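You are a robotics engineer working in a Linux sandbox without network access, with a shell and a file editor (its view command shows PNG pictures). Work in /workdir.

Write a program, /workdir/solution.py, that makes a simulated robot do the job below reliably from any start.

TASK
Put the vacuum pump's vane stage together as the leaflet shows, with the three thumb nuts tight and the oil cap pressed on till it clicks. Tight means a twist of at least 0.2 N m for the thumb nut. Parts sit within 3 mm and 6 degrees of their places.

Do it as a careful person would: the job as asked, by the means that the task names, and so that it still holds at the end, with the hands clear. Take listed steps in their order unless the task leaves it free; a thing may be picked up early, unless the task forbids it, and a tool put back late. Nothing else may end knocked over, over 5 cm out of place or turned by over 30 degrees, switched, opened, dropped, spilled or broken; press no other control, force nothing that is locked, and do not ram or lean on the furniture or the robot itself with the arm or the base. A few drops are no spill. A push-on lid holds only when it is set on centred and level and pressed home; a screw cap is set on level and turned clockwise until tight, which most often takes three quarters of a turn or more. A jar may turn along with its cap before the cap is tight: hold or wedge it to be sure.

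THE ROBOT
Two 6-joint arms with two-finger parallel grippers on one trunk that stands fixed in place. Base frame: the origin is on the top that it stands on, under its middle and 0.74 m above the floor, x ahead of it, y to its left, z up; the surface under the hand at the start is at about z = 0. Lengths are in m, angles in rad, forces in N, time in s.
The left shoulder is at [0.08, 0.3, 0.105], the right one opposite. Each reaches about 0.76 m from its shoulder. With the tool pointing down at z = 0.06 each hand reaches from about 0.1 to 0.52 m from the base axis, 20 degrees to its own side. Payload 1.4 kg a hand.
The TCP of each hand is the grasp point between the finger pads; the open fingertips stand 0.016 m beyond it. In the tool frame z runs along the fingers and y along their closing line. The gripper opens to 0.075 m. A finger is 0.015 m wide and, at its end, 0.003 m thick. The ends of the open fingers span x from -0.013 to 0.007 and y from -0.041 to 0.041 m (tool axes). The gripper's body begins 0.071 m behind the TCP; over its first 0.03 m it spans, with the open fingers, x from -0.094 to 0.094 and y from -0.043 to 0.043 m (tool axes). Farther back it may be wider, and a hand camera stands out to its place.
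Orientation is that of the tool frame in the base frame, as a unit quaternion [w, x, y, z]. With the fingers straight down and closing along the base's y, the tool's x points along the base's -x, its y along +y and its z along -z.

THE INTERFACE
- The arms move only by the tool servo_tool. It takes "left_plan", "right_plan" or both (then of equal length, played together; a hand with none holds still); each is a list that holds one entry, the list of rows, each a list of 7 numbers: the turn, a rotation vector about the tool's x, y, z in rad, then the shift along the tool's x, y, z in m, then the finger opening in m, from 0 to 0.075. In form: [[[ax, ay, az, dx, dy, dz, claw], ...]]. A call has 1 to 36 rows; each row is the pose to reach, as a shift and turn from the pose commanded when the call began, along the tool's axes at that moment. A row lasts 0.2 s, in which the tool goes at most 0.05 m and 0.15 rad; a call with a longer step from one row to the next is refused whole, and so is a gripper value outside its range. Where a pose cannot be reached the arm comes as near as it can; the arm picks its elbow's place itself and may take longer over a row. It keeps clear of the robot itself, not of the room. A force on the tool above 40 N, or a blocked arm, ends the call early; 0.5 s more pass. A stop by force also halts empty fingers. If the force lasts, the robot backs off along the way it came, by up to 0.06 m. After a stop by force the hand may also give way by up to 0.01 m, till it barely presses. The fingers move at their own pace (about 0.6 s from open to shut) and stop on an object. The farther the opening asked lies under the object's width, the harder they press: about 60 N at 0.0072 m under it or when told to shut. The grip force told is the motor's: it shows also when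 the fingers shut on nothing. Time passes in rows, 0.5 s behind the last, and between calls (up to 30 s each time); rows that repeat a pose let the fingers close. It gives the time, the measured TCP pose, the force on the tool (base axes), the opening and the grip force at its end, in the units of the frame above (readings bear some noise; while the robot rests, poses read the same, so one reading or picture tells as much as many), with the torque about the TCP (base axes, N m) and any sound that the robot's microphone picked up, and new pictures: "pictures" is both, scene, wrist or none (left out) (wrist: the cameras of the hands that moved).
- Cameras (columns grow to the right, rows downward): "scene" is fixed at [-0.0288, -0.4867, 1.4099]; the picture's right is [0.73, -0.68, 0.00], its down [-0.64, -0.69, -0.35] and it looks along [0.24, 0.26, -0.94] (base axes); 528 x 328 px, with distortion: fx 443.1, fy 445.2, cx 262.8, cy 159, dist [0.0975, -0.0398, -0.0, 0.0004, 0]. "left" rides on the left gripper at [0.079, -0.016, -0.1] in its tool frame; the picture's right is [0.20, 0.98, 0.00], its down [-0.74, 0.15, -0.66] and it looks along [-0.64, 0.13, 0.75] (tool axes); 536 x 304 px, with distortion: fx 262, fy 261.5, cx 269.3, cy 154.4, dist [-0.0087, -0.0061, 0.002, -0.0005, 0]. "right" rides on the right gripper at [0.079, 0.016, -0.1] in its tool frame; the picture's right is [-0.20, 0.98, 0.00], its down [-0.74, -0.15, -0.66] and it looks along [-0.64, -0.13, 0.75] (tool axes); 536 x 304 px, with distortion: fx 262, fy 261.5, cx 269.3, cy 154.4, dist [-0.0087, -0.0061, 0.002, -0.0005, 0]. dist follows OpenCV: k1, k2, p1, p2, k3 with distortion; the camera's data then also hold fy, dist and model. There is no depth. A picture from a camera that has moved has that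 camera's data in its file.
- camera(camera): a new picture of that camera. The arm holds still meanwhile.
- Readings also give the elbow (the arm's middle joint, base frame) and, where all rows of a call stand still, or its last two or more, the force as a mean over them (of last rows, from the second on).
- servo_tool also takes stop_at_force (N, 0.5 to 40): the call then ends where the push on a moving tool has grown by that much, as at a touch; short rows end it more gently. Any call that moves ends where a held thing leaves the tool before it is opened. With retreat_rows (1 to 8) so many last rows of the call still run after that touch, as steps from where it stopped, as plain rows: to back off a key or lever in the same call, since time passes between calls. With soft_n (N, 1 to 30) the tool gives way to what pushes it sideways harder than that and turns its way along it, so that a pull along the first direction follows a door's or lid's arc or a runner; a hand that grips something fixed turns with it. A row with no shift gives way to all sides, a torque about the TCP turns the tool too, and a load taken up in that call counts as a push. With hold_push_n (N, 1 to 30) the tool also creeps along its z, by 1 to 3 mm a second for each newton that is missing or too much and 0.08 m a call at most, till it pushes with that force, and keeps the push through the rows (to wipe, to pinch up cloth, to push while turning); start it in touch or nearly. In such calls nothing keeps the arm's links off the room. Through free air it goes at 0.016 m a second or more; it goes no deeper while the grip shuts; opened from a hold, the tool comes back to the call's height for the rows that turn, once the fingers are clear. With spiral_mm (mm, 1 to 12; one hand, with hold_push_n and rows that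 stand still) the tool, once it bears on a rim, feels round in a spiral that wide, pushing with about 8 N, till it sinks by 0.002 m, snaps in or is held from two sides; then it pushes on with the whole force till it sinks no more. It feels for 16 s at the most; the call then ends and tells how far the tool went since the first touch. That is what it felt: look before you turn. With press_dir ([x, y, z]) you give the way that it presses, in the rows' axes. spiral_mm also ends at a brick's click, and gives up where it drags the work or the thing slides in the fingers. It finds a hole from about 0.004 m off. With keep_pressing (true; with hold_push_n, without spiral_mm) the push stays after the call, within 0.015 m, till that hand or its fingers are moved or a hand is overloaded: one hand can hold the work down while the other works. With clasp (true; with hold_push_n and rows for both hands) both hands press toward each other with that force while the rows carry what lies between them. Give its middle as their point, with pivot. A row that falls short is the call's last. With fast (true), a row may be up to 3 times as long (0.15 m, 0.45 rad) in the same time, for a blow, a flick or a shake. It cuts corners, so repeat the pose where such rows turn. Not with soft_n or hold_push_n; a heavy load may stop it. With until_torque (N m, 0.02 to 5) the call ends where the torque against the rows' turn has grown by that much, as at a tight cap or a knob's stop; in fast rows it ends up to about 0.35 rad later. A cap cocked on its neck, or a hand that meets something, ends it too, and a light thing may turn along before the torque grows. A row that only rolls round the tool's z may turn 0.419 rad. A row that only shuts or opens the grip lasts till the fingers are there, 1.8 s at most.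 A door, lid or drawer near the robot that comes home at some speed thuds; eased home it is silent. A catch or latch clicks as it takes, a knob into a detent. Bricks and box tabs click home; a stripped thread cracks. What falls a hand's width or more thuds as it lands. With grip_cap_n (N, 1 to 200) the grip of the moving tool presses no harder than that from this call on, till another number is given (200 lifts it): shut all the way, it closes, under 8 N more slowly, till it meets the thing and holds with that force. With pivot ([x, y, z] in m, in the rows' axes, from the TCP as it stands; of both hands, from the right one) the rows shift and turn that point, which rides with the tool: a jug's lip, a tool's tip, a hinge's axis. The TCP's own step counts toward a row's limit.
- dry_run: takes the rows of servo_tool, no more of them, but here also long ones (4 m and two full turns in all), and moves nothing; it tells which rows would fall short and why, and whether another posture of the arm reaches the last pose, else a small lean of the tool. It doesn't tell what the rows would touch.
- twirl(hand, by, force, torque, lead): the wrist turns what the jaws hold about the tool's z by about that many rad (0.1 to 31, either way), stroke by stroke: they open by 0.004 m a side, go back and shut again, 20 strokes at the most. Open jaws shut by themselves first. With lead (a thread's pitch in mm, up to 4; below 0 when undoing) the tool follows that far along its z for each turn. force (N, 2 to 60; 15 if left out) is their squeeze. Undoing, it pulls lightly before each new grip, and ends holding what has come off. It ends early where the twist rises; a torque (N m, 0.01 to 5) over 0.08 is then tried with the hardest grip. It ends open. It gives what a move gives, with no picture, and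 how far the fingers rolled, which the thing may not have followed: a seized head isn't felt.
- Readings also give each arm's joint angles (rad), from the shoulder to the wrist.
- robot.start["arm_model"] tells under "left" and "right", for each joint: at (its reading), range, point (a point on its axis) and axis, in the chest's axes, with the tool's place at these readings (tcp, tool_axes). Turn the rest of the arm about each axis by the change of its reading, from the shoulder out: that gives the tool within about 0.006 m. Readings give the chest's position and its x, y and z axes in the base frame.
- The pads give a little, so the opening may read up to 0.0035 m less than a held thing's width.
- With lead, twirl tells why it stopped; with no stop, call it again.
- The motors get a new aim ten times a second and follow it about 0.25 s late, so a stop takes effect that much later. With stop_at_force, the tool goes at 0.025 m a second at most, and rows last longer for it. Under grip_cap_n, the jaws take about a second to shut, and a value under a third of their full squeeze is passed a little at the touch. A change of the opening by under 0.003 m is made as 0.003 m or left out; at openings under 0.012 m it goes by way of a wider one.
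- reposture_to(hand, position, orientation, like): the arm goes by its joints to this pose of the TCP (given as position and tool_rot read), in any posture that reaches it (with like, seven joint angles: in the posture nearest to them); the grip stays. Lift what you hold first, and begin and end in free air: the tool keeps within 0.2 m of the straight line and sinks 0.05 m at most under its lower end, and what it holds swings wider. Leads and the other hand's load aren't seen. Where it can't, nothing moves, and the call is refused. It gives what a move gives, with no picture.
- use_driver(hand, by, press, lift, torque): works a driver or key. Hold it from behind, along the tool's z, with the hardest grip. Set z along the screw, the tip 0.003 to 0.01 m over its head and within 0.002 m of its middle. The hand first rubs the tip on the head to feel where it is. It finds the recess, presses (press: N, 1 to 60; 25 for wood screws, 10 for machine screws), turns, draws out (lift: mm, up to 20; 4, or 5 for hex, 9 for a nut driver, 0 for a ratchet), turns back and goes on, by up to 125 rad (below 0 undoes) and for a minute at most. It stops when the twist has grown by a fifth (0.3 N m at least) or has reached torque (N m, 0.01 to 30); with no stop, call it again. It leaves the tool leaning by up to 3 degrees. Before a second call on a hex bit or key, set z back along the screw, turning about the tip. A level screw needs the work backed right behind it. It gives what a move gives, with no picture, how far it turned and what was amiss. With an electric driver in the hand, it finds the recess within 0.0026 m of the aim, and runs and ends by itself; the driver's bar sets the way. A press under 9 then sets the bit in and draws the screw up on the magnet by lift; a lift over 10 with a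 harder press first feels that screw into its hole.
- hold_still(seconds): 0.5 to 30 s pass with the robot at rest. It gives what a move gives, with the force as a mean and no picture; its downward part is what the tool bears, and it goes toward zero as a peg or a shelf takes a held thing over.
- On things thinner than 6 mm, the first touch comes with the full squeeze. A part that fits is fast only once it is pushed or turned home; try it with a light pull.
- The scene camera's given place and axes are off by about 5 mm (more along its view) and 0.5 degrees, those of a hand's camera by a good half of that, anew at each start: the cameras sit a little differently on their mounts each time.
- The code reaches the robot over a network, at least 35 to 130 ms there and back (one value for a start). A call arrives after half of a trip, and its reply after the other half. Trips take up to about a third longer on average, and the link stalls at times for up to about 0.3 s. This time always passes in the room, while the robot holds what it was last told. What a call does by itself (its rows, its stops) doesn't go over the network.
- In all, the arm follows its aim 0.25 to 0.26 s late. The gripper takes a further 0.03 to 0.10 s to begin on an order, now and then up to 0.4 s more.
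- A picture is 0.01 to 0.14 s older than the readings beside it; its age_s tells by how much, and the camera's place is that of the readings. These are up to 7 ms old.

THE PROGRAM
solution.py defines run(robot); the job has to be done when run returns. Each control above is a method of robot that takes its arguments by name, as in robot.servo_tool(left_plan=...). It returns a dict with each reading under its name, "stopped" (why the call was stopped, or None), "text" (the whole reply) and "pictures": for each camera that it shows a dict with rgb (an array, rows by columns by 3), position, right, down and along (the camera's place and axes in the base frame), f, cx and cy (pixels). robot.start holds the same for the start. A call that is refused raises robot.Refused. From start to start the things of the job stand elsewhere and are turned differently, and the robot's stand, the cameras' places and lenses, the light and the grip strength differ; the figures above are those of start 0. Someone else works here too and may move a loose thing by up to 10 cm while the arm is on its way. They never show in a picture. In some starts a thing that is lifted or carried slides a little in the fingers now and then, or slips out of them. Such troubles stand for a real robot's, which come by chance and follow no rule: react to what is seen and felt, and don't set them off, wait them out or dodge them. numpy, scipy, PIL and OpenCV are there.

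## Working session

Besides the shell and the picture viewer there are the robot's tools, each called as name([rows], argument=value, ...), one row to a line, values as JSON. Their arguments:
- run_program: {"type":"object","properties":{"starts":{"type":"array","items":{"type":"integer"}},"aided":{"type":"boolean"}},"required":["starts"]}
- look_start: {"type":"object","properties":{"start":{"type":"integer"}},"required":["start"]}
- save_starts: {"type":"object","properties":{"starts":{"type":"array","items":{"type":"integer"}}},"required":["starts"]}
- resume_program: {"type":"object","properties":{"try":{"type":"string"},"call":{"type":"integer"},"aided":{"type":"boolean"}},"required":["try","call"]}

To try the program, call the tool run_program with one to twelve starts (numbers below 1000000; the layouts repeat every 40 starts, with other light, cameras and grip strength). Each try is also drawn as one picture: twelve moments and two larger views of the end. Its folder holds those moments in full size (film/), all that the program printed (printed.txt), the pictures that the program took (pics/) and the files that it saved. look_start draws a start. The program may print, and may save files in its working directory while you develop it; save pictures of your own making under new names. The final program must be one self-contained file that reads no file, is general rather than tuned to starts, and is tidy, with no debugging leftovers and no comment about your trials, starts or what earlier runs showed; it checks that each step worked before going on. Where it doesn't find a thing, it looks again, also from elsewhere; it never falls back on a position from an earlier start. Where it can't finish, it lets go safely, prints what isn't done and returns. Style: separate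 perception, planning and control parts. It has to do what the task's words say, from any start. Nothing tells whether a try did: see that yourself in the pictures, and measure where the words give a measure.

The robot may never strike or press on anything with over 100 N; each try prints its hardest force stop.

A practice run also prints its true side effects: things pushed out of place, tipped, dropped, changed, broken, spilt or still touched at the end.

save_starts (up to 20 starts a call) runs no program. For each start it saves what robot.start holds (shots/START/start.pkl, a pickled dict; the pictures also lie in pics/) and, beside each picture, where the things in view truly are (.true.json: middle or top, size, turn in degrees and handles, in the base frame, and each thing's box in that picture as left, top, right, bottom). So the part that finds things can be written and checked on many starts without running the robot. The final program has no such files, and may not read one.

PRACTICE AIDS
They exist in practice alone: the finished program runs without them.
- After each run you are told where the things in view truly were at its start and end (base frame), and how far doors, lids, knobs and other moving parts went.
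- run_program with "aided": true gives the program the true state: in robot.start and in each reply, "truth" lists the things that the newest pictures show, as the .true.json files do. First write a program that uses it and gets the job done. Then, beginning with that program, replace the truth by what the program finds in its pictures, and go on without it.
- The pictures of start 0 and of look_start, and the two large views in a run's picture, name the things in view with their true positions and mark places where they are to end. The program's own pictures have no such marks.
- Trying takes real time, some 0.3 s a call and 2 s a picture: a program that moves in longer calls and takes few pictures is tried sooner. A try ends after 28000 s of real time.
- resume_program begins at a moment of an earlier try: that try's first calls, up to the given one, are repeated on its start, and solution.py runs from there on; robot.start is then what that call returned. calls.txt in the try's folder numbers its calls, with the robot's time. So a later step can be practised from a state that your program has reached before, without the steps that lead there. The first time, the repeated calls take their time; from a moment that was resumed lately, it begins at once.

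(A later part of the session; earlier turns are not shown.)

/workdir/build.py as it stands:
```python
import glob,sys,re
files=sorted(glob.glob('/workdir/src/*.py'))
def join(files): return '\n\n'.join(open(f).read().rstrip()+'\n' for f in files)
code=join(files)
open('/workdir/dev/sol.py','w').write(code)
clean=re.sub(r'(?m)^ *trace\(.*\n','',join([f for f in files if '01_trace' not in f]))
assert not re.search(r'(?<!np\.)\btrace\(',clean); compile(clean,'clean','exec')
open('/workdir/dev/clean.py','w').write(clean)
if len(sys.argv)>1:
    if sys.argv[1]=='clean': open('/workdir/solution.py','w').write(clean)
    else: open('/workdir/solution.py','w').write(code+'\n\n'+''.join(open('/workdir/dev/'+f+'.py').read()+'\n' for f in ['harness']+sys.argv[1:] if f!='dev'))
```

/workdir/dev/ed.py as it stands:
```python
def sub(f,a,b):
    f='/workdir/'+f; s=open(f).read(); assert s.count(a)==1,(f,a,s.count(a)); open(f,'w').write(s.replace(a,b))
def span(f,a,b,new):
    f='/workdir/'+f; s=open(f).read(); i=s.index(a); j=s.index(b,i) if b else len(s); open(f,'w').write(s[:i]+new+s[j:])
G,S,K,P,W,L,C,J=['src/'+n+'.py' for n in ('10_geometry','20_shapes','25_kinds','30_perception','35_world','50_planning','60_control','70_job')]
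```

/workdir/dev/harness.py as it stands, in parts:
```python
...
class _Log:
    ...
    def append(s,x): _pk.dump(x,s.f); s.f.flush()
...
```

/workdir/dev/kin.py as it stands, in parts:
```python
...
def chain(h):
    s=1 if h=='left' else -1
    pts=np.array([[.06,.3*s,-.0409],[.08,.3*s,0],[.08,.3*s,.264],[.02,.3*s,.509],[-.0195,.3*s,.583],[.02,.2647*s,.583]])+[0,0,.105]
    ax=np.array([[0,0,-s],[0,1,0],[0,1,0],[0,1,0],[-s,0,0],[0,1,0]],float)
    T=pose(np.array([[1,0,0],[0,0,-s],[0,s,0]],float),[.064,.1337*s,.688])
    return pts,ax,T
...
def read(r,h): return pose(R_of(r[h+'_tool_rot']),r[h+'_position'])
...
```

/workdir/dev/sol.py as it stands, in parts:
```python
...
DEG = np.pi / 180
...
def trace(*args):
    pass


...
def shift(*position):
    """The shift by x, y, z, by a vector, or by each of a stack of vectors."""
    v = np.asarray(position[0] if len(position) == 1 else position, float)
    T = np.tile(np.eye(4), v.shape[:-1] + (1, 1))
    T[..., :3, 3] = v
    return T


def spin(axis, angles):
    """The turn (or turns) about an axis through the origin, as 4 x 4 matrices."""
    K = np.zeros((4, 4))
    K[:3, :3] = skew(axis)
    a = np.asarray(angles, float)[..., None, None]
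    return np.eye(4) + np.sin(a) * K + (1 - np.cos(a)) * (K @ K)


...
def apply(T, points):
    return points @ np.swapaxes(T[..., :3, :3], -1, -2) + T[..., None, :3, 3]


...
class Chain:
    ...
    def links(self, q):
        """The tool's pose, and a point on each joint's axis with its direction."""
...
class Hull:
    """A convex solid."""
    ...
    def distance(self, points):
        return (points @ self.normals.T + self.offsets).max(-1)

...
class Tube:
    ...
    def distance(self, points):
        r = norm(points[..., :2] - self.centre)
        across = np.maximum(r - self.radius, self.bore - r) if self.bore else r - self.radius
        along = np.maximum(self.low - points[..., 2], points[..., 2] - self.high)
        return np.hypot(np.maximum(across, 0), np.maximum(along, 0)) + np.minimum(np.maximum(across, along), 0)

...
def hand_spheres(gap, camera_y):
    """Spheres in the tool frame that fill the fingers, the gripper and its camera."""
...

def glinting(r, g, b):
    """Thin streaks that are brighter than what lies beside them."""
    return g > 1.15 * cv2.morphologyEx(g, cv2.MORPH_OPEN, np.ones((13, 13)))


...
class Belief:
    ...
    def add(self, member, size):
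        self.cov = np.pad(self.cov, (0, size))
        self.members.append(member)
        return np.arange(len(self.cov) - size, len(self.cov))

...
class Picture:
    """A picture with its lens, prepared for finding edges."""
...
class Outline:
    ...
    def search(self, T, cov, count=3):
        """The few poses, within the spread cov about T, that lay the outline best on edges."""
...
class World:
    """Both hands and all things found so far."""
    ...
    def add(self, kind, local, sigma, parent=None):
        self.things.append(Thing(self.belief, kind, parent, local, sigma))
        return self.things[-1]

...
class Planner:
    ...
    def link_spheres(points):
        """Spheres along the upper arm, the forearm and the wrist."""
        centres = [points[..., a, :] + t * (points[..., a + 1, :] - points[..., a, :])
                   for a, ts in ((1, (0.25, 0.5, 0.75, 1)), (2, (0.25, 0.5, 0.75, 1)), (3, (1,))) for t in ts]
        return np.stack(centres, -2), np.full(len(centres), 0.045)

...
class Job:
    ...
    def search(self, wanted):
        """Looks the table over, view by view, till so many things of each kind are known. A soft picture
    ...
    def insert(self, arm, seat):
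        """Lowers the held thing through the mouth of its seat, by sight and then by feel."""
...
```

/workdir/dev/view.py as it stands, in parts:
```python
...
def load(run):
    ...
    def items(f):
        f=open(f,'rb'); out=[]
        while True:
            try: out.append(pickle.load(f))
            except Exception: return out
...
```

```bash
cd /workdir && cat src/30_perception.py
```

```text
# ======================================================================================
# Perception: one Kalman filter holds the errors of both arms and the poses of all things.
# It is fed by fitting the edges of the shapes to the pictures.
# ======================================================================================

def spread(tilt, yaw, across, height):
    """Standard deviations of a pose, from degrees and mm."""
    return np.array([tilt * DEG, tilt * DEG, yaw * DEG, across * MM, across * MM, height * MM])


def level(T, sigma):
    """The covariance of the pose T, from standard deviations along the base's axes."""
    axes = np.kron(np.eye(2), T[:3, :3])
    return axes.T @ np.diag(np.square(sigma)) @ axes


def batches(count, size):
    return [slice(start, start + size) for start in range(0, count, size)]


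class Belief:
    """The joint covariance of all estimates. Each estimate keeps its own mean."""

    def __init__(self):
        self.cov, self.members = np.zeros((0, 0)), []

    def add(self, member, size):
        self.cov = np.pad(self.cov, (0, size))
        self.members.append(member)
        return np.arange(len(self.cov) - size, len(self.cov))

    def loosen(self, slot, sigma, keep=1.0):
        self.cov[slot] *= np.reshape(keep, (-1, 1))
        self.cov[:, slot] *= keep
        self.cov[slot, slot] += np.square(sigma)

    def relation(self, a, b):
        """The pose of frame b in frame a, and how it depends on the estimates."""
        Tb = b.pose()
        return inverse(a.pose()) @ Tb, adjoint(inverse(Tb)) @ (b.jacobian() - a.jacobian())

    def update(self, a, b, measured, information, pull=np.zeros(6)):
        """Takes in a measurement of the pose of b in a."""
        total = np.zeros(len(self.cov))
        for _ in range(3):
            T, J = self.relation(a, b)
            gain = self.cov @ J.T @ np.linalg.inv(np.eye(6) + information @ J @ self.cov @ J.T)
            step = gain @ (pull + information @ (untwist(inverse(T) @ measured) + J @ total)) - total
            for member in self.members:
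                member.correct(step[member.slot])
            total += step
            if abs(step).max() < 2e-3:
                break
        self.cov -= gain @ information @ J @ self.cov
        self.cov = (self.cov + self.cov.T) / 2


class Frame:
    """An estimated pose, relative to a parent frame or to the base frame."""

    def __init__(self, belief, parent=None, local=np.eye(4), sigma=np.zeros(6)):
        self.belief, self.slot = belief, belief.add(self, 6)
        self.put(parent, local, sigma)

    def put(self, parent, local, sigma):
        self.parent, self.local = parent, local
        self.belief.loosen(self.slot, 0.0, keep=0.0)
        self.belief.cov[np.ix_(self.slot, self.slot)] = level(self.pose(), sigma)

    def correct(self, step):
        self.local = self.local @ twist(step)

    def turn_by(self, change):
        """Gives the frame other axes in the same body."""
        cov, A = self.belief.cov, adjoint(inverse(change))
        self.local, cov[self.slot] = self.local @ change, A @ cov[self.slot]
        cov[:, self.slot] = cov[:, self.slot] @ A.T

    def pose(self):
        return self.local if self.parent is None else self.parent.pose() @ self.local

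    def jacobian(self):
        J = np.zeros((6, len(self.belief.cov))) if self.parent is None else self.parent.jacobian()
        J[:, self.slot] += adjoint(self.pose())
        return J


class Hand:
    """Where the tool truly is: each joint differs from its reading by an offset, by sag under
    weight and by some slack that changes as the arm moves."""

    OFFSET = np.array([0.012, 0.012, 0.012, 0.045, 0.035, 0.045])
    SLACK = np.full(6, 2.5e-3)

    def __init__(self, belief, name):
        side = 1 if name == "left" else -1
        self.belief, self.name, self.chain = belief, name, Chain(side)
        self.slot, self.errors = belief.add(self, 18), np.zeros((3, 6))
        belief.loosen(self.slot, np.r_[self.OFFSET, np.full(6, 0.04), self.SLACK])
        self.q, self.gap, self.held, self.held_gap, self.finger_looks = np.zeros(6), 0.075, None, 0.0, 0
        axes = Rotation.from_matrix(np.array([[0.203 * side, 0.9792, 0], [-0.7385, 0.1531 * side, -0.6567],
                                              [-0.643, 0.1333 * side, 0.7542]]).T).as_matrix()
        self.camera_y = -0.0164 * side
        self.camera = Frame(belief, self, pose(axes, [0.0787, self.camera_y, -0.1002]), spread(0.25, 0.25, 2.7, 2.7))

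    def correct(self, step):
        self.errors += step.reshape(3, 6)

    def moved_to(self, q):
        keep = np.exp(-(abs(q - self.q) + 0.02 * np.tanh(norm(q - self.q) / 0.01)) / 0.25)
        self.errors[2] *= keep
        self.belief.loosen(self.slot[12:], self.SLACK * np.sqrt(1 - keep ** 2), keep)
        self.q = q

    def levers(self, q):
        """On each joint: the lever of the gripper's own weight, and the moment of its load in kg m."""
        own = self.chain.lever(q, (-0.035, 0, -0.1))
        if self.held is None:
            return own, 0 * own
        return own, self.held.kind.weight * self.chain.lever(q, self.held.local[:3, 3] + 0.012 * self.held.local[:3, 2])

    def strain(self, q):
        own, load = self.levers(q)
        return own + load / 0.7

    def error(self, q):
        return self.errors[0] + self.errors[1] * self.strain(q) + self.errors[2]

    def pose_at(self, q):
        return self.chain.tool(q + self.error(q))

    def pose(self):
        return self.pose_at(self.q)

    def joints_for(self, T):
        """The joint readings at which the tool truly has the pose (or poses) T."""
        true = self.chain.joints(T)
        return true - self.error(true - self.error(true))

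    def jacobian(self, q=None):
        q = self.q if q is None else q
        J = np.zeros((6, len(self.belief.cov)))
        by_joint = self.chain.jacobian(q + self.error(q), np.zeros(3))
        J[:, self.slot] = np.c_[by_joint, by_joint * self.strain(q), by_joint]
        return J

    def doubt(self, q, frame):
        """The standard deviation of the TCP's place against a frame, with the joints at q."""
        J = (adjoint(inverse(self.pose_at(q))) @ (frame.jacobian() - self.jacobian(q)))[3:]
        return np.sqrt(np.trace(J @ self.belief.cov @ J.T))

    def curvature(self):
        """How far off the filter's linear reckoning may be, for as long as the hand's lean is in doubt."""
        J = self.jacobian()[:3]
        return np.trace(J @ self.belief.cov @ J.T) * np.repeat([1.0, 0.5], 3)

    def fingers(self):
        return finger_shape(self.gap, self.camera.local[1, 3])


class Picture:
    """A picture with its lens, prepared for finding edges."""

    def __init__(self, data, covered_rows=0):
        self.rgb = data["rgb"].astype(np.float32)
        self.focal = np.float32([data["f"], data.get("fy", data["f"])])
        self.centre = np.float32([data["cx"], data["cy"]])
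        self.dist = np.float32(data.get("dist", np.zeros(5)))
        self.size = np.array([self.rgb.shape[1], self.rgb.shape[0] - covered_rows])
        r, g, b = np.moveaxis(self.rgb, 2, 0)
        self.channels = np.dstack([cv2.GaussianBlur((r + g + b) / 3, (0, 0), 0.6),
                                   cv2.GaussianBlur(1.3 * (r - g), (0, 0), 0.9),
                                   cv2.GaussianBlur(0.4 * (r + g) - 0.8 * b, (0, 0), 0.9)])
        self.slopes = [cv2.Sobel(self.channels, -1, *d) / 8 for d in ((1, 0), (0, 1))]
        self.grain = max(0.6, float(np.median(norm(self.slopes[0]))))
        self.maps = {}

    def project(self, points):
        p = points[..., :2] / np.maximum(points[..., 2:], 1e-3)
        x, y = p[..., 0], p[..., 1]
        k1, k2, p1, p2, _ = self.dist
        r2 = np.minimum(x * x + y * y, 2.0)
        k = 1 + k1 * r2 + k2 * r2 * r2
        bent = np.stack([x * k + 2 * p1 * x * y + p2 * (r2 + 2 * x * x),
                         y * k + p1 * (r2 + 2 * y * y) + 2 * p2 * x * y], -1)
        return bent * self.focal + self.centre

    def shows(self, uv, border=2):
        return ((uv > border) & (uv < self.size - 1 - border)).all(-1)

    def sample(self, image, uv, interpolation=cv2.INTER_LINEAR):
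        return cv2.remap(image, uv.astype(np.float32), None, interpolation, borderMode=cv2.BORDER_REPLICATE)

    def mask(self, colour):
        return colour(*cv2.split(cv2.GaussianBlur(self.rgb, (0, 0), 1.0))).astype(np.uint8)

    def shows_colour(self, colour, spots):
        """Whether a fair share of some spots, given in the camera's frame, have a colour close by."""
        u, v = np.moveaxis(np.clip(self.project(spots) + 0.5, 0, self.size - 1).astype(int), -1, 0)
        return cv2.dilate(self.mask(colour), np.ones((5, 5)))[v, u].mean(-1) > 0.7

    def nearest_edges(self, uv, normals, reach):
        """The offset of the best edge along each normal, and its weight from 0 (none) to 1."""
        offsets = np.arange(-reach - 1, reach + 1.01, 0.5)
        beside = np.c_[-normals[:, 1], normals[:, 0]]
        line = uv[:, None] + offsets[:, None] * normals[:, None]
        profile = sum(self.sample(self.channels, line + k * beside[:, None], cv2.INTER_CUBIC) for k in (-1, 0, 1)) / 3
        slope = norm(profile[:, 2:] - profile[:, :-2])
        before, peak, after, offsets = slope[:, :-2], slope[:, 1:-1], slope[:, 2:], offsets[2:-2]
        is_edge = (peak >= before) & (peak > after) & (peak > 2 * self.grain)
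        merit = is_edge * np.sqrt(peak) * np.exp(-0.5 * (offsets / (0.7 * reach)) ** 2)
        best = np.arange(len(uv)), merit.argmax(1)
        a, b, c = before[best], peak[best], after[best]
        return (offsets[best[1]] + 0.25 * (a - c) / np.minimum(a - 2 * b + c, -1e-6),
                is_edge[best] * b / (b + 4 * self.grain))

    def edge_maps(self, blur):
        """For eight directions of the normal: how much each pixel looks like such an edge."""
        if None not in self.maps:
            across = [norm(self.slopes[0] * np.cos(a) + self.slopes[1] * np.sin(a)) for a in np.arange(8) * np.pi / 8]
            strength = [np.maximum(across[k] - across[k - 4], 0).astype(np.float32) for k in range(8)]
            self.maps[None] = [s / (s + 4 * self.grain) for s in strength]
        if blur not in self.maps:
            box = np.ones((2 * int(blur / 1.5) + 1,) * 2)
            maps = np.array([cv2.GaussianBlur(cv2.dilate(m, box), (0, 0), 0.7 * blur) for m in self.maps[None]])
            maps[:, [0, self.size[1] - 1]] = maps[:, :, [0, -1]] = 0.15
            self.maps[blur] = maps
        return self.maps[blur]

    def edge_score(self, uv, normals, blur):
        """The mean of the edge maps over the last axis of the points."""
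        direction = np.round(np.arctan2(normals[..., 1], normals[..., 0]) * 8 / np.pi).astype(int) % 8
        u, v = (np.clip(uv[..., k] + 0.5, 0, self.size[k] - 1).astype(int) for k in (0, 1))
        return self.edge_maps(blur)[direction, v, u].mean(-1)


class Outline:
    """The edges of a shape that a picture should show when the shape has the pose T in the camera.
    Blockers are other shapes with their poses in the camera."""

    def __init__(self, picture, shape, T, blockers=(), most=700):
        self.picture = picture
        eye = inverse(T)[:3, 3]
        points, tangents = shape.edges(eye)
        seen = apply(T, points)
        uv = picture.project(seen)
        in_view = (seen[:, 2] > 0.03) & picture.shows(uv)
        length = norm(picture.project(seen + MM * tangents @ T[:3, :3].T) - uv) * in_view
        self.spacing = max(2.0, length.sum() / most)
        chosen = np.flatnonzero(np.diff(np.floor(np.cumsum(length) / self.spacing), prepend=0))
        chosen = chosen[~shape.hides(points[chosen], eye, -0.2 * MM)]
        for other, pose_of_other in blockers:
            into = inverse(pose_of_other)
            chosen = chosen[~other.hides(apply(into, seen[chosen]), into[:3, 3], 0.7 * MM)]
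        self.points, self.tangents = points[chosen], tangents[chosen]
        self.length = len(chosen) * self.spacing

    def at(self, T):
        """Pixels, unit normals, and how the pixels move with a small twist of the shape."""
        seen = apply(T, self.points)
        depth = np.maximum(seen[:, 2], 0.02)
        lens = np.zeros((len(seen), 2, 3))
        lens[:, 0, 0] = lens[:, 1, 1] = 1
        lens[:, :, 2] = -seen[:, :2] / depth[:, None]
        by_shift = (lens * self.picture.focal[:, None] / depth[:, None, None]) @ T[:3, :3]
        along = unit(np.einsum("nij,nj->ni", by_shift, self.tangents))
        by_turn = np.cross(self.points[:, None], by_shift)
        return self.picture.project(seen), np.c_[along[:, 1], -along[:, 0]], np.concatenate([by_turn, by_shift], 2)

    def search(self, T, cov, count=3):
        """The few poses, within the spread cov about T, that lay the outline best on edges."""
        uv, normals, J = (a[::max(1, len(self.points) // 160)] for a in self.at(T))
        root = np.linalg.cholesky(cov + 1e-12 * np.eye(6))
        _, pixels, ways = np.linalg.svd(np.einsum("ni,nij->nj", normals, J @ root) / np.sqrt(len(uv)),
                                        full_matrices=False)
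        step = 1.5
        while np.prod(2 * np.floor(3.2 * pixels / step) + 1) > 60000:
            step *= 1.1
        axes = [np.arange(-n, n + 1) * step / max(p, 1e-9) for p, n in zip(pixels, np.floor(3.2 * pixels / step))]
        grid = np.stack(np.meshgrid(*axes), -1).reshape(-1, len(axes))
        grid = grid[norm(grid) < 3.5]
        twists = grid @ ways @ root.T
        score = np.concatenate([self.picture.edge_score(uv + np.tensordot(twists[batch], J, (1, 2)),
                                                        normals, round(step / 1.5))
                                for batch in batches(len(grid), 500)]) * (1 - 0.012 * norm(grid) ** 2)
        found, least = [], 0.85 * score.max()
        while len(found) < count and score.max() >= least:
            best = score.argmax()
            found.append(T @ twist(twists[best]))
            score[norm((grid - grid[best]) * pixels) < 1.6 * step] = -1
        return found

    def refine(self, T, prior, cov, reaches):
        """Pulls the outline onto the edges nearby; the prior pose holds it with the spread cov."""
        stiffness = np.linalg.inv(cov + 1e-12 * np.eye(6))
        for reach in reaches:
            uv, normals, J = self.at(T)
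            offsets, weights = self.picture.nearest_edges(uv, normals, reach)
            J = np.einsum("ni,nij->nj", normals, J)
            step = np.zeros(6)
            for _ in range(2):
                robust = weights / (1 + ((offsets - J @ step) / (0.3 * reach)) ** 2)
                information = J.T @ (J * robust[:, None]) * self.spacing
                pull = J.T @ (robust * offsets) * self.spacing
                step = np.linalg.solve(information + stiffness, pull + stiffness @ untwist(inverse(T) @ prior))
            T = T @ twist(step)
        support = np.mean(np.minimum(1.5 * weights, 1) * np.exp(-0.5 * ((offsets - J @ step) / 0.6) ** 2))
        return Sighting(T, information, pull - information @ step, support, self.length)


class Sighting:
    """A pose fitted to a picture: how well it is pinned down, and what share of the outline agrees."""

    def __init__(self, T, information, pull, support, length):
        self.T, self.information, self.pull, self.support, self.length = T, information, pull, support, length
        self.soften(spread(0.06, 0.06, 0.08, 0.08))

    def soften(self, sigma):
        """Allows for an error that the picture doesn't show."""
        share = np.linalg.inv(np.eye(6) + self.information * sigma ** 2)
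        self.information, self.pull = share @ self.information, share @ self.pull

    def surprise(self, prior, cov):
        """How badly this disagrees with a prior pose of the spread cov (a chi-square)."""
        miss = untwist(inverse(prior) @ self.T)
        return miss @ np.linalg.solve(np.eye(6) + self.information @ cov, self.information @ miss)


def fit_shape(picture, shape, prior, cov, blockers=()):
    """Fits a shape to a picture near its expected pose in the camera; None if it is out of sight."""
    outline = Outline(picture, shape, prior, blockers)
    if outline.length < 24:
        return None
    tries = [outline.refine(T, prior, cov, (3, 2)) for T in outline.search(prior, cov)]
    best = max(tries, key=lambda t: t.support - t.surprise(prior, cov) / outline.length)
    outline = Outline(picture, shape, best.T, blockers)
    return outline.refine(best.T, prior, cov, (2, 1.5, 1.5)) if outline.length >= 24 else None


def room_in_view(points):
    """How far points (in the frame of a hand's camera) lie inside the part of its view that the
    shut fingers leave free."""
    x, y, z = np.moveaxis(points, -1, 0)
    past_fingers = np.maximum(0.85 * abs(x) - 0.53 * (y + 0.2 * z), -y - 0.2 * z)
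    return np.minimum.reduce([z - abs(x), y + 0.58 * z, 0.4 * z - y, past_fingers])


def upper_edges(shape, rest):
    """The points and tangents of the edges of a resting shape that show from above, well mixed."""
    eye = apply(inverse(rest), 10 * Z[None])[0]
    points, tangents = shape.edges(eye)
    upper = np.flatnonzero(~shape.hides(points + 3 * MM * unit(eye), eye, 0.1 * MM))
    upper = upper[np.argsort(np.arange(len(upper)) * 0.618 % 1)]
    return points[upper], tangents[upper]


def scan(picture, camera, points, tangents, places, turns, count, facing=-2.0):
    """The few placements, each one of the places and turns, that lay some edges best on edges of the
    picture. facing is the least cosine between the turned z axis and the way to the camera."""
    into = inverse(camera)
    offsets = (apply(turns, points[:150]) @ into[:3, :3].T).astype(np.float32)
    ways = (tangents[:150] @ np.swapaxes(into[:3, :3] @ turns[:, :3, :3], 1, 2)).astype(np.float32)
    origins = apply(into, places).astype(np.float32)
    place, turn = np.nonzero(np.float32(unit(camera[:3, 3] - places)) @ np.float32(turns[:, :3, 2].T) > facing)
    for used, kept in ((6, 60000), (20, 4000), (150, 1000)) if len(place) else ():
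        scores = []
        for batch in batches(len(place), 40000 // used):
            seen, way = origins[place[batch], None] + offsets[turn[batch], :used], ways[turn[batch], :used]
            along = way[..., :2] * seen[..., 2:] - seen[..., :2] * way[..., 2:]
            scores.append(picture.edge_score(picture.project(seen), along[..., ::-1] * np.float32([1, -1]), 2))
        score = np.concatenate(scores)
        best = np.flatnonzero(score >= np.quantile(score, max(0.0, 1 - kept / len(score))))
        best = best[np.argsort(-score[best])]
        place, turn = place[best], turn[best]
    found, apart = [], 0.008 + 0.05 * np.ptp(points, axis=0).max()
    while len(found) < count and len(place):
        found.append(shift(places[place[0]]) @ turns[turn[0]])
        turned = norm(turns[turn, :3, :3] - turns[turn[0], :3, :3]).max(1)
        other = (norm(places[place] - places[place[0]]) > apart) | (turned > 0.39)
        place, turn = place[other], turn[other]
    return found


def leaning_discs(picture, camera, shape, places):
    """Rough poses of a lugged disc at any tilt, with its middle at one of the places. Its circles tell
    its axis, and then the lugs tell its turn about that."""
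    points, tangents = upper_edges(shape, np.eye(4))
    circles = abs((unit(points * [1, 1, 0]) * tangents).sum(1)) < 1e-6
    axes = np.concatenate([spin(Z, np.arange(0, 2 * np.pi - 0.1, 0.2 / np.sin(tilt))) @ spin(X, tilt)
                           for tilt in np.arange(0.2, 1.7, 0.2)]) @ shift(-shape.middle * Z)
    return [T for rough in scan(picture, camera, points[circles], tangents[circles], places, axes, 30, facing=0.5)
            for T in scan(picture, camera, points, tangents, np.zeros((1, 3)),
                          rough @ spin(Z, np.arange(0, 360, 3) * DEG), 1)]


def lying_pins(picture, camera):
    """The poses of pins that lie on the table. Their sides mirror it, but a bright streak runs along each."""
    found = []
    for border in cv2.findContours(picture.mask(glinting), cv2.RETR_LIST, cv2.CHAIN_APPROX_NONE)[0]:
        rays = np.c_[(border[:, 0] - picture.centre) / picture.focal, np.ones(len(border))] @ camera[:3, :3].T
        points = camera[:3, 3] + rays * (0.006 - camera[2, 3]) / np.minimum(rays[:, 2:], -0.1)
        (x, y), (a, b), degrees = cv2.minAreaRect(np.float32(points[:, :2]))
        if 0.029 < max(a, b) < 0.039 and min(a, b) < 0.0095 and picture.shows(border).all():
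            found.append(shift(x, y, 0) @ spin(Z, -((90 * (a > b) - degrees) % 180) * DEG) @ PIN.rests[1])
    return found
```

```bash
cd /workdir && COLS=230 dev/tr 60:612 425 545 | grep -v "stops so far': [0-9]}$" | cut -c1-230 | head -90
```

```text
[425] found vane 0.98 100 [315.7 282.1  82.5] [ 0.02 -1.    0.01] 2
[429]   dry every row is in reach
[429] grip vane left yaw -88 pitch 0 0 15 aside 0.0 open 31 room 9 0.03
[430] at grip [ 0.19 -0.62  0.22 -0.5  -0.87 -0.43]
[430] at grip [ 0.19 -0.62  0.22 -0.77 -0.96 29.57]
[432] at grip [ 0.04 -0.02 -0.31  1.32  0.12 -0.09]
[433] gap 14.399999999999999 15.4
[434] in hand [ 0.06 -0.13  0.2   0.61 -0.06  0.16]
[435] presented [ 0.5 -0.2 -0.5] [-0.4  1.9 45.3]
[437] at 32 [-0.5 -0.1  0.4] [ 0.7 -1.  32. ]
[438] at 32 [-0.6 -0.  -0.2] [ 0.2 -0.8 32. ]
[439] at 32 [-0.3  0.  -0.2] [-0.2  1.1 31.6]
[440] at 32 [-0.7 -0.1 -0.2] [ 0.1 -0.1 32. ]
[441] at 21 [ 0.1  0.1 -0.1] [-0.7  0.2 19.4]
[442] at 15 [ 0.  -0.1 -0. ] [ 0.6  0.2 15.4]
[444] left True [ 0.8 -0.4  0. ] [-0.3 -0.4  2.7]
[444] DONE vane
[444] CHECKPOINT
[448]   dry every row is in reach
[448] grip vane right yaw 91 pitch 58 -30 15 aside 0.0 open 22 room -2 0.03
[448] doubt vane 22.2815956687464
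[451]   dry every row is in reach
[451] grip vane right yaw 91 pitch 58 -30 15 aside 0.0 open 22 room -2 0.03
[454] TROUBLE no grip on it is left to try
[462]   dry every row is in reach
[462] grip vane left yaw 91 pitch 18 -70 15 aside 0.0 open 19 room 0 0.03
[463] at grip [ 0.15 -0.32 -0.34 -0.35 -0.41  0.16]
[463] at grip [ 0.15 -0.32 -0.34  7.69 -0.75 24.88]
[465] at grip [-0.2  -0.06  0.42  0.42  0.82  1.53]
[466] at grip [-0.2  -0.04 -0.26  0.42  0.31  1.51]
[468] gap 5.0 15.4
[468] TROUBLE the fingers missed it
[474]   dry every row is in reach
[474] grip vane left yaw -1 pitch 19 0 27 aside 0.0 open 31 room 1 0.03
[475] at grip [-0.51 -0.91 -1.24 -4.14 -3.37  0.07]
[477] at grip [-0.84 -0.09 -0.57 -0.16  0.26 -0.73]
[477] at grip [-0.84 -0.09 -0.57  8.85  1.28 23.64]
[478] at grip [ 0.04 -0.27  0.22 -2.21 -0.22 -1.26]
[479] at grip [-0.    0.65  0.18  0.42  0.02 -0.06]
[481] gap 25.9 27.0
[482] in hand [ 0.23 -0.03 -0.52 -3.98 -0.    0.17]
[483] presented [1.  1.2 0.1] [ 0.  -1.5 12.6]
[485] at 4 [ 0.5  0.8 -0.3] [-1.6 -0.2  1.2]
[486] at 4 [ 0.8  0.7 -0.9] [-1.2  0.8  1.3]
[487] at 4 [ 0.9  0.6 -0.8] [-1.   0.5  1.4]
[488] at 4 [ 0.9  0.6 -0.8] [-1.   0.1  2.5]
[489] at 4 [ 1.   0.4 -0.9] [-0.5 -0.5  3.7]
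[490] at -2 [-0.  0.  0.] [ 0.  -0.5  0.7]
[497]   dry every row is in reach
[497] grip vane right yaw 44 pitch 45 -45 15 aside 0.0 open 31 room 33 0.03
[500] TROUBLE no grip on it is left to try
[508]   dry every row is in reach
[508] grip vane left yaw 44 pitch 45 -45 15 aside 0.0 open 31 room 12 0.03
[509]   servo_tool left rows 30 t 1117.7 gap 0.0312 F [0.8, -0.8, 0.7] M [0.02, 0.04, -0.01] stopped in row 13 (left hand): the held thing left the tool; the commanded pose is now the measured one {'stopped in row 13 (left hand)':
[511] TROUBLE no grip on it is left to try
[517]   dry every row is in reach
[517] grip vane left yaw 44 pitch 20 -70 15 aside 0.0 open 31 room 36 0.03
[522]   dry every row is in reach
[522] grip vane left yaw 44 pitch 35 -55 15 aside 0.0 open 31 room 36 0.03
[529]   dry every row is in reach
[529] grip vane right yaw 44 pitch 35 -55 15 aside 0.0 open 31 room 38 0.03
[530]   servo_tool right rows 24 t 1164.2 gap 0.0312 F [-0.9, 1.6, 2.2] M [-0.13, 0.08, -0.13] stopped in row 22 (right hand): the force on the tool passed its limit at 74 N (the readings are from after the stop); the commanded po
[532]   servo_tool right rows 6 t 1167.1 gap 0.0746 F [-0.6, -1.0, 0.2] M [0.02, -0.08, 0.0]  {'stops so far': '1, the hardest at 74 N'}
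[533]   servo_tool right rows 23 t 1172.6 gap 0.0746 F [0.9, 0.3, -0.8] M [0.0, -0.02, 0.03]  {'stops so far': '1, the hardest at 74 N'}
[535]   dry every row is in reach
[535] grip vane left yaw -136 pitch 0 90 15 aside 0.0 open 31 room 34 0.03
[536]   servo_tool left rows 30 t 1180.3 gap 0.0317 F [-1.2, 0.9, -1.3] M [-0.01, -0.01, 0.02]  {'stops so far': '1, the hardest at 74 N'}
[538]   servo_tool left rows 7 t 1183.5 gap 0.0749 F [-0.1, -0.4, 0.5] M [-0.01, 0.02, 0.03]  {'stops so far': '1, the hardest at 74 N'}
[538] MOVED vane
[538] TROUBLE it is not where it seemed to be
[539]   servo_tool left rows 7 t 1185.7 gap 0.0749 F [0.3, -0.5, 0.2] M [-0.03, 0.01, 0.0]  {'stops so far': '1, the hardest at 74 N'}
[540]   servo_tool left rows 7 t 1187.7 gap 0.0749 F [-0.1, 0.3, -0.4] M [-0.02, 0.01, 0.0]  {'stops so far': '1, the hardest at 74 N'}
[541]   servo_tool left rows 6 t 1189.7 gap 0.0 F [0.2, -0.3, 1.1] M [0.0, 0.03, -0.02]  {'stops so far': '1, the hardest at 74 N'}
[541] found vane 0.97 114 [437.5 128.8   7.7] [-0.76 -0.66 -0.  ] 41
[542]   servo_tool left rows 13 t 1193.7 gap 0.0749 F [-0.9, 0.5, -0.7] M [0.0, -0.03, 0.01]  {'stops so far': '1, the hardest at 74 N'}
[544]   servo_tool left rows 11 t 1197.7 gap 0.0749 F [0.2, -0.6, -0.5] M [0.04, 0.0, 0.0]  {'stops so far': '1, the hardest at 74 N'}
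```

View /workdir/runs/060_start612/film.png

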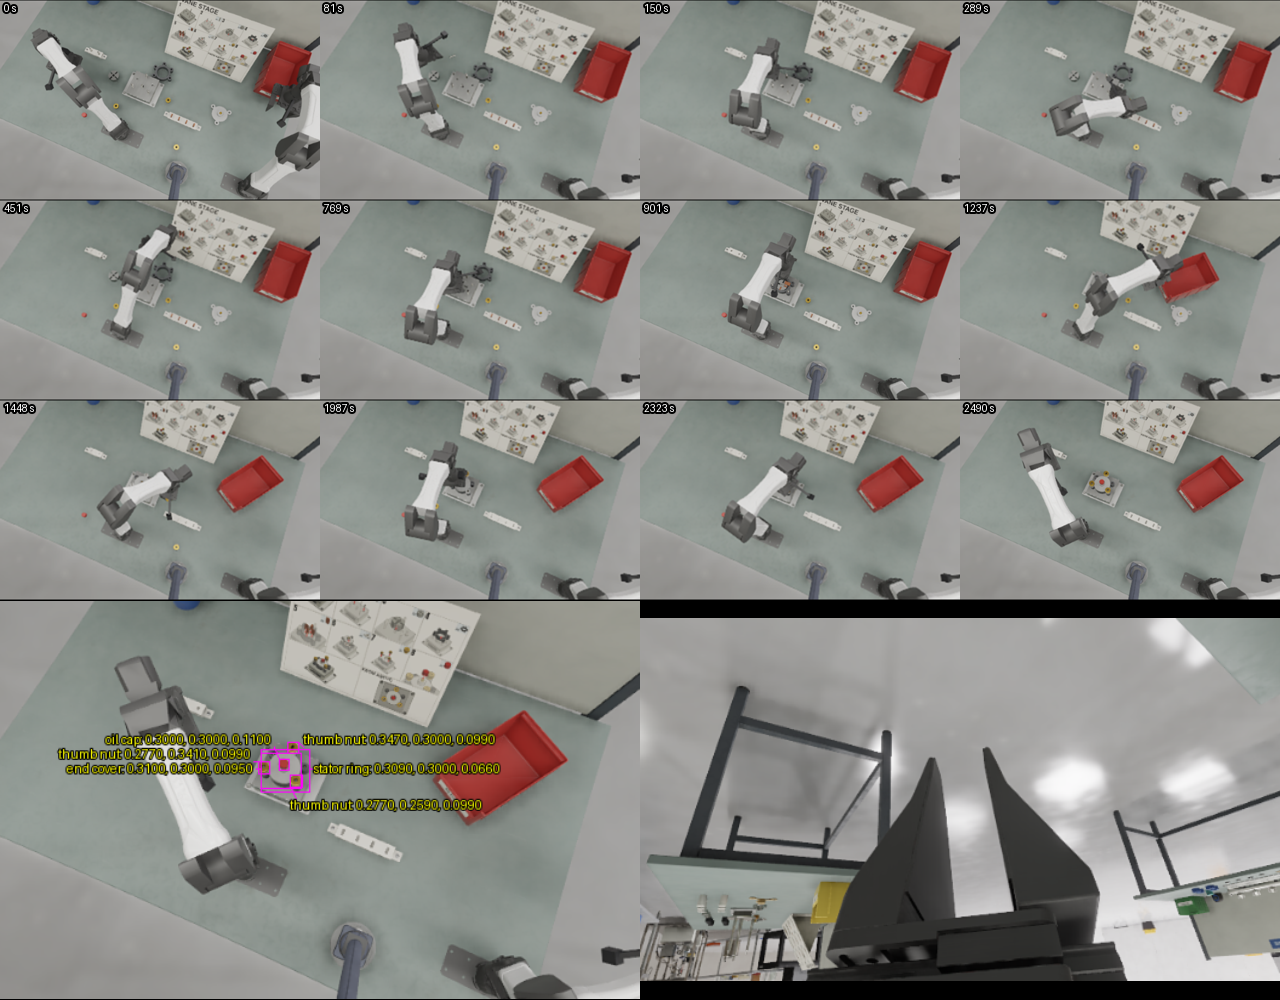

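```bash
cd /workdir && python - <<'E'
import json,glob
f=sorted(glob.glob('shots/*/pics/*scene*.true.json'))[:40] or sorted(glob.glob('shots/*/*.true.json'))
seen=set()
for x in f:
    for t in json.load(open(x)) if isinstance(json.load(open(x)),list) else json.load(open(x)).get('things',[]):
        if any(k in t['name'] for k in ('bin','can')) and t['name'] not in seen: seen.add(t['name']); print(t)
E
ls runs/*/events.pkl | cut -d_ -f1 | sort | uniq -c | tail -12 | tr '\n' ' '; sed -n 1,50p src/20_shapes.py; grep -n "def stand_shape" -A16 src/20_shapes.py
```

```text
{'name': 'oil can', 'centre': [0.66, 0.4, 0.093], 'size': [0.186, 0.078, 0.186], 'yaw': -75.0, 'tilt': 0, 'foot_top_z': [0.0, 0.186], 'handles': [[0.684, 0.312, 0.06]], 'box': [236, -12, 263, 24]}
{'name': 'parts bin', 'centre': [0.62, -0.58, 0.063], 'size': [0.15, 0.235, 0.125], 'yaw': -92.0, 'tilt': 0, 'foot_top_z': [0.0, 0.125], 'handles': [[0.506, -0.576, 0.065]], 'box': [492, 2, 543, 113]}
      1 runs/044      12 runs/045       1 runs/048      12 runs/049       6 runs/050       1 runs/052       1 runs/053       1 runs/054       1 runs/056       1 runs/057       1 runs/059      12 runs/060 # ======================================================================================
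# Shapes: the solids and the visible edges of the things (given in mm, kept in m)
# ======================================================================================

class Hull:
    """A convex solid."""

    def __init__(self, corners):
        self.corners = np.array(corners, float)
        planes = np.unique(ConvexHull(self.corners).equations.round(7), axis=0)
        self.normals, self.offsets = planes[:, :3], planes[:, 3]

    def distance(self, points):
        return (points @ self.normals.T + self.offsets).max(-1)

    def hides(self, points, eye, grow):
        height = points @ self.normals.T + self.offsets - grow
        rate = (eye - points) @ self.normals.T
        crossing = -height / np.where(abs(rate) < 1e-12, 1e-12, rate)
        entry = np.where(rate <= -1e-12, crossing, 0).max(1)
        leave = np.where(rate > -1e-12, crossing, 1).min(1)
        return np.maximum(entry, 0) < np.minimum(leave, 1)


class Tube:
    """An upright cylinder, hollow if it has a bore."""

    def __init__(self, x, y, radius, bore, low, high):
        self.centre, self.radius, self.bore, self.low, self.high = np.array([x, y]), radius, bore, low, high
        self.corners = np.array([[x + radius * np.cos(a), y + radius * np.sin(a), z]
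                                 for a in np.arange(8) * np.pi / 4 for z in (low, high)])

    def distance(self, points):
        r = norm(points[..., :2] - self.centre)
        across = np.maximum(r - self.radius, self.bore - r) if self.bore else r - self.radius
        along = np.maximum(self.low - points[..., 2], points[..., 2] - self.high)
        return np.hypot(np.maximum(across, 0), np.maximum(along, 0)) + np.minimum(np.maximum(across, along), 0)

    def hides(self, points, eye, grow):
        ray = eye - points
        rise = np.where(abs(ray[:, 2]) < 1e-12, 1e-12, ray[:, 2])
        a, b = (self.low - grow - points[:, 2]) / rise, (self.high + grow - points[:, 2]) / rise
        entry, leave = np.maximum(np.minimum(a, b), 0), np.minimum(np.maximum(a, b), 1)
        start, way = points[:, :2] - self.centre, ray[:, :2]
        nearest = np.clip(-(start * way).sum(1) / np.maximum((way * way).sum(1), 1e-12), entry, leave)
        r_near, r_in, r_out = (norm(start + t[:, None] * way) for t in (nearest, entry, leave))
        in_wall = np.maximum(r_in, r_out) > self.bore - grow if self.bore else True
        return (entry < leave) & (r_near < self.radius + grow) & in_wall


296:def stand_shape():
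297-    """The mast between the arms, and their feet."""
298-    s = Shape()
299-    s.cylinder(0, 0, 20, 0, 700)
300-    s.cylinder(0, 0, 36, 0, 60)
301-    for y in (-300, 300):
302-        s.cylinder(60, y, 28, 0, 130)
303-        s.solids.append(Hull([np.array([60 + r * np.cos(a), y + r * np.sin(a) + 71 * np.sign(np.sin(a)), z]) * MM
304-                              for a in np.arange(1, 16, 2) * np.pi / 8 for r, z in ((25, 0), (25, 48), (12, 64))]))
305-    return s.finish()
306-
307-
308-STAND = stand_shape()
```

```bash
cd /workdir && cat > dev/backzone.py <<'E'
import sys,glob,pickle; sys.path.insert(0,'/workdir/dev')
from sol import *
def load(f):
    with open(f,'rb') as h:
        while True:
            try: yield pickle.load(h)
            except EOFError: return
w=World()
def box(c,size,yaw): 
    H=Hull(apply(shift(*c)@spin(Z,yaw*DEG),np.array(list(itertools.product((-.5,.5),repeat=3)))*size)); return H
for d in sorted(sum([glob.glob(f'/workdir/runs/{int(r):03d}_*') for r in sys.argv[1:]],[])):
    ev=[e for e in load(d+'/events.pkl') if e['ev']=='follow']
    import re
    m=re.search(r'found pump base \S+ \d+ \[ ?(\S+) +(\S+)',open(d+'/trace.txt').read())
    if not m: continue
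    y0=round(float(m.group(2))/50)*.05
    B=box((.62,y0-.58,.063),[.15,.235,.125],-92); C=box((.66,y0+.5,.093),[.186,.078,.186],-75)
    res=[]
    for e in ev:
        h=w.hands[e['hand']]; q=np.r_[[e['start']],e['marks']]
        T,pts,_=h.chain.links(q); own=hand_spheres(.04,h.camera_y); L,lr=Planner.link_spheres(pts)
        c=np.concatenate([apply(T,own[:,:3]),L[:,3:]],1); r=np.r_[own[:,3],lr[3:]]
        zone=(np.maximum(.49-c[...,0],c[...,2]-.14)-r).min(1)
        res.append((e['n'],(B.distance(c)-r).min(),(C.distance(c)-r).min(),zone.min(),min(zone[0],zone[-1]),len(q)))
    res=np.array(res); far=res[:,5]>8
    print(d[-12:],f'y0 {y0:5.2f} bin {res[:,1].min()*1e3:4.0f} @{res[res[:,1].argmin(),0]:4.0f} can {res[:,2].min()*1e3:4.0f} @{res[res[:,2].argmin(),0]:4.0f} far {far.sum()} ends in zone {(far&(res[:,4]<0)).sum()} through zone only {(far&(res[:,3]<np.minimum(res[:,4],0)-.005)).sum()}')
E
python dev/backzone.py 45 49 60
```

```text
/045_start87 y0 -0.15 bin   86 @ 159 can  115 @  85 far 115 ends in zone 2 through zone only 0
/045_start89 y0 -0.05 bin  108 @ 323 can  128 @  60 far 133 ends in zone 7 through zone only 0
/045_start90 y0  0.00 bin   25 @ 278 can  160 @   2 far 146 ends in zone 8 through zone only 2
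/045_start91 y0 -0.05 bin  107 @ 166 can   30 @  85 far 138 ends in zone 5 through zone only 0
/045_start92 y0  0.30 bin   40 @   4 can  188 @  38 far 112 ends in zone 1 through zone only 0
/045_start93 y0 -0.10 bin  105 @ 159 can  100 @  71 far 126 ends in zone 5 through zone only 0
/045_start94 y0 -0.10 bin   25 @ 173 can   73 @  83 far 121 ends in zone 9 through zone only 1
/045_start95 y0 -0.10 bin  142 @ 154 can  134 @   2 far 119 ends in zone 2 through zone only 0
/045_start96 y0 -0.10 bin  127 @ 160 can   87 @  85 far 121 ends in zone 4 through zone only 0
/045_start97 y0 -0.10 bin   61 @ 155 can  135 @   2 far 117 ends in zone 4 through zone only 0
/045_start98 y0  0.30 bin   39 @   4 can  126 @ 599 far 132 ends in zone 2 through zone only 0
/045_start99 y0  0.10 bin   61 @   4 can   96 @  61 far 121 ends in zone 3 through zone only 0
049_start201 y0 -0.20 bin  181 @  21 can  109 @   2 far 8 ends in zone 0 through zone only 0
049_start211 y0 -0.05 bin  114 @  40 can  148 @   2 far 35 ends in zone 0 through zone only 0
049_start214 y0 -0.10 bin  149 @  12 can  135 @   2 far 5 ends in zone 0 through zone only 0
049_start217 y0 -0.10 bin  154 @  27 can  135 @   2 far 12 ends in zone 0 through zone only 0
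049_start225 y0  0.00 bin  122 @   4 can  161 @   2 far 10 ends in zone 0 through zone only 0
049_start233 y0  0.10 bin   62 @   4 can  187 @   2 far 10 ends in zone 0 through zone only 0
/049_start49 y0 -0.05 bin  139 @   4 can  147 @   2 far 8 ends in zone 0 through zone only 0
/049_start50 y0  0.00 bin  122 @   4 can  160 @   2 far 14 ends in zone 0 through zone only 0
/049_start56 y0 -0.10 bin  162 @   4 can  135 @   2 far 7 ends in zone 0 through zone only 0
/049_start62 y0 -0.10 bin  139 @  30 can  135 @   2 far 36 ends in zone 0 through zone only 0
/049_start63 y0 -0.15 bin  146 @  30 can  121 @   2 far 35 ends in zone 0 through zone only 0
/049_start68 y0  0.00 bin  121 @   4 can  160 @   2 far 36 ends in zone 0 through zone only 0
060_start601 y0 -0.20 bin  121 @ 276 can  -17 @ 572 far 291 ends in zone 6 through zone only 1
060_start602 y0  0.00 bin   56 @ 655 can  160 @   4 far 157 ends in zone 1 through zone only 0
060_start604 y0  0.30 bin  -29 @ 378 can   95 @ 435 far 262 ends in zone 41 through zone only 6
060_start606 y0  0.00 bin   29 @ 498 can  140 @ 690 far 190 ends in zone 2 through zone only 1
060_start608 y0  0.20 bin   42 @   6 can   81 @ 237 far 153 ends in zone 6 through zone only 0
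060_start610 y0  0.00 bin   95 @ 341 can  160 @   4 far 179 ends in zone 7 through zone only 0
060_start612 y0  0.30 bin    8 @ 498 can  188 @  21 far 180 ends in zone 22 through zone only 5
060_start615 y0 -0.10 bin  129 @ 185 can   95 @ 489 far 149 ends in zone 10 through zone only 2
060_start620 y0  0.10 bin  -33 @ 304 can  121 @  76 far 99 ends in zone 22 through zone only 7
060_start624 y0 -0.10 bin  112 @ 565 can  135 @   4 far 160 ends in zone 5 through zone only 3
060_start628 y0  0.00 bin   -8 @ 215 can   83 @  61 far 155 ends in zone 11 through zone only 1
060_start638 y0 -0.10 bin   95 @ 557 can  135 @   4 far 157 ends in zone 5 through zone only 0
```

```bash
cd /workdir && cat dev/replay.py dev/rep dev/drep; cat dev/dbig.py | head -50; ls shots | wc -l; ls shots/3 shots/3/pics 2>/dev/null; python - <<'E'
import pickle
s=pickle.load(open('/workdir/shots/3/start.pkl','rb')); print({k:(v if k!='rgb' else v.shape) for k,v in s['pictures']['scene'].items()})
E
sed -n 1,40p src/00_head.py
```

```text
from cp import *
class End(Exception): pass
class Replay:
    class Refused(Exception): pass
    def __init__(s,LOG,n,last): s.LOG,s.n,s.last,s.start=LOG,n,last,None
    def __getattr__(s,name):
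        def call(**k):
            s.n+=1
            while s.LOG[s.n][0]=='camera': s.n+=1
            if s.n>s.last: raise End
            assert s.LOG[s.n][0]==name,(s.n,name,s.LOG[s.n][0])
            if isinstance(s.LOG[s.n][2],str): raise s.Refused(s.LOG[s.n][2])
            return s.LOG[s.n][2]
        return call
def replay(run,n,last,hook=None):
    LOG,EV=load(run); r,_,st=run.partition(':'); d=glob.glob(f'/workdir/runs/{int(r):03d}_start{st}')[0]
    n=max(k for k in [int(f.split('cp')[-1][:-4]) for f in glob.glob(d+'/cp*.pkl')] if k<=n)
    job=job_at(run,n); robot=Replay(LOG,n,last)
    for a in job.arms.values(): a.robot=robot
    if hook: hook(job,robot)
    try:
        for k,seat in enumerate(job.seats()):
            if k<len(job.log): seat.__dict__.update(job.log[k].__dict__); continue
            job.complete(seat)
    except (End,Impasse): pass
    return job
#!/bin/bash
# usage: rep RUN  -- one-line summaries of all starts of a run
for d in $(ls -dv /workdir/runs/$(printf %03d $1)_start*); do
f=$d/trace.txt
echo "== ${d##*_} calls $(tail -1 $f | cut -d']' -f1 | tr -d '[') done $(grep -c DONE $f) spirals $(grep -c '] spiral' $f) tamps $(grep -c tamped $f) | $(grep -o 'stroke 0\.[2-9][0-9]' $f | cut -d' ' -f2 | tr '\n' ' ')"
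grep -e TROUBLE -e MOVED -e Error -e REFUSED -e "heard" -e "stopped in" -e "out of reach" $f | grep -v -e "it sank" -e "torque grew" -e "'snap'" | sed -E 's/servo_tool (left|right) rows [0-9]+ t [0-9.]+//; s/M \[[^]]*\]//; s/  */ /g' | cut -c1-${COLS:-150} | head -${N:-12}
done
#!/bin/bash
for d in $(ls -dv /workdir/runs/$(printf %03d $1)_start*); do echo "== ${d##*_}"; awk '/FORCED DROP/{p=1} p' $d/trace.txt | grep -e TRUTH -e "] found" -e phantom -e TROUBLE -e "DONE" -e "passed its limit" -e Error | grep -v -e "slipped" | sed -E 's/dowel pin/pin/; s/thumb //; s/  */ /g; s/\[(-?[0-9]\.[0-9]* ?){3}\] -?[0-9]+$//; s/\.[0-9]([] ])/\1/g' | cut -c1-90 | head -${N:-24} | tr '\n' '|'; echo; done
DROPS={'dowel pin':(2,),'stator ring':(1,),'end cover':(1,)}; ROWS=(4,13)
_seats=Job.seats
Job.seats=lambda self:(s for s in _seats(self) if s.kind is not VANE)
def run(robot): dev_run(robot,stop=lambda job,seat: seat.kind is NUT)
40
shots/3:
pics
start.pkl

shots/3/pics:
000_left.json
000_left.png
000_left.true.json
000_right.json
000_right.png
000_right.true.json
000_scene.json
000_scene.png
000_scene.true.json
{'position': array([-0.0387, -0.4822,  1.4034]), 'right': array([ 0.7832, -0.6218,  0.    ]), 'down': array([-0.5798, -0.7303, -0.3613]), 'along': array([ 0.2246,  0.2829, -0.9325]), 'f': 443.1, 'cx': 262.8, 'cy': 159.0, 'fy': 445.2, 'dist': array([ 0.0975, -0.0398, -0.    ,  0.0004,  0.    ]), 'model': 'radial', 'age_s': 0.107, 'rgb': (328, 528, 3)}
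"""Assembles the vane stage of a vacuum pump with two soft arms and their hand cameras.

The file has six parts: geometry and kinematics, the shapes of the things, perception,
planning, control, and the job itself. Lengths are in m unless a name says mm.
"""
import contextlib
import itertools

import cv2
import numpy as np
from scipy.spatial import ConvexHull
from scipy.spatial.transform import Rotation

MM = 1e-3
DEG = np.pi / 180
X, Y, Z = np.eye(3)


class Trouble(Exception):
    """A step did not work out."""


class Slip(Trouble):
    """A thing has left the fingers."""


class Impasse(Exception):
    """The job cannot be finished."""
```

```bash
cd /workdir && cat dev/cp.py && python - <<'E'
import sys; sys.path.insert(0,'/workdir/dev')
from ed import *
sub(K,'''def glinting(r, g, b):''','''def gaudy(r, g, b):
    return (r > 1.5 * g) | (b > 1.5 * r)


def glinting(r, g, b):''')
sub(P,'''def lying_pins(picture, camera):''','''def gaudy_boxes(data):
    """Upright boxes round the big red and blue things, such as bins and cans, that the scene camera shows
    at the back of the bench."""
    picture, eye, boxes = Picture(data), np.array(data["position"]), []
    mask = cv2.morphologyEx(picture.mask(gaudy), cv2.MORPH_OPEN, np.ones((5, 5)))
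    for border in cv2.findContours(mask, cv2.RETR_EXTERNAL, cv2.CHAIN_APPROX_NONE)[0]:
        rays = picture.rays(border[:, 0]) @ np.array([data["right"], data["down"], data["along"]])
        outline = np.float32(eye + rays * (0.05 - eye[2]) / rays[:, 2:])[:, :2]
        if cv2.contourArea(outline) > 0.002 and outline[:, 0].mean() > 0.5:
            corners = cv2.boxPoints(cv2.minAreaRect(outline))
            boxes.append(Hull([(x, y, z) for x, y in corners for z in (0, 0.135)]))
    return boxes


def lying_pins(picture, camera):''')
sub(P,'''        rays = np.c_[(border[:, 0] - picture.centre) / picture.focal, np.ones(len(border))] @ camera[:3, :3].T
''','''        rays = picture.rays(border[:, 0]) @ camera[:3, :3].T
''')
sub(P,'''    def shows(self, uv, border=2):''','''    def rays(self, uv):
        """The directions, in the camera's frame, that some pixels look along."""
        flat = cv2.undistortPoints(np.float32((uv - self.centre) / self.focal)[:, None], np.eye(3), self.dist)[:, 0]
        return np.c_[flat, np.ones(len(flat))]

    def shows(self, uv, border=2):''')
E
python build.py; cat > dev/gaudy.py <<'E'
import sys,glob,pickle,json; sys.path.insert(0,'/workdir/dev')
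from sol import *
np.set_printoptions(precision=0,suppress=True,linewidth=200)
for k in range(40):
    s=pickle.load(open(f'/workdir/shots/{k}/start.pkl','rb')); tr=json.load(open(f'/workdir/shots/{k}/pics/000_scene.true.json'))
    tr=tr if isinstance(tr,list) else tr['things']
    b=gaudy_boxes(s['pictures']['scene'])
    print(k,[(t['name'][-3:],round(t['centre'][1]*1e3)) for t in tr if t['name'][-3:] in('bin','can')],*[np.r_[h.corners[:,0].min(),h.corners[:,0].max(),h.corners[:,1].min(),h.corners[:,1].max()]*1e3 for h in b])
E
python dev/gaudy.py
```

```text
import sys,glob,pickle; sys.path.insert(0,'/workdir/dev')
from view import *
def job_at(run,n):
    r,_,st=str(run).partition(':'); d=glob.glob(f'/workdir/runs/{int(r):03d}_start{st or "*"}')[0]
    ns=[int(f.split('cp')[-1][:-4]) for f in glob.glob(d+'/cp*.pkl')]; n=max(k for k in ns if k<=n)
    class U(pickle.Unpickler):
        def persistent_load(s,n): return eval('sol.'+n)
    job=U(open(f'{d}/cp{n}.pkl','rb')).load()
    for h in job.world.hands.values(): h.camera_y=-.0164*h.chain.side
    return job
np.set_printoptions(precision=2,suppress=True,linewidth=200)Traceback (most recent call last):
  File "/workdir/dev/gaudy.py", line 7, in <module>
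    b=gaudy_boxes(s['pictures']['scene'])
  File "/workdir/dev/sol.py", line 1044, in gaudy_boxes
    if cv2.contourArea(outline) > 0.002 and outline[:, 0].mean() > 0.5:
       ~~~~~~~~~~~~~~~^^^^^^^^^
cv2.error: OpenCV(4.12.0) /io/opencv/modules/imgproc/src/shapedescr.cpp:315: error: (-215:Assertion failed) npoints >= 0 && (depth == CV_32F || depth == CV_32S) in function 'contourArea'
```

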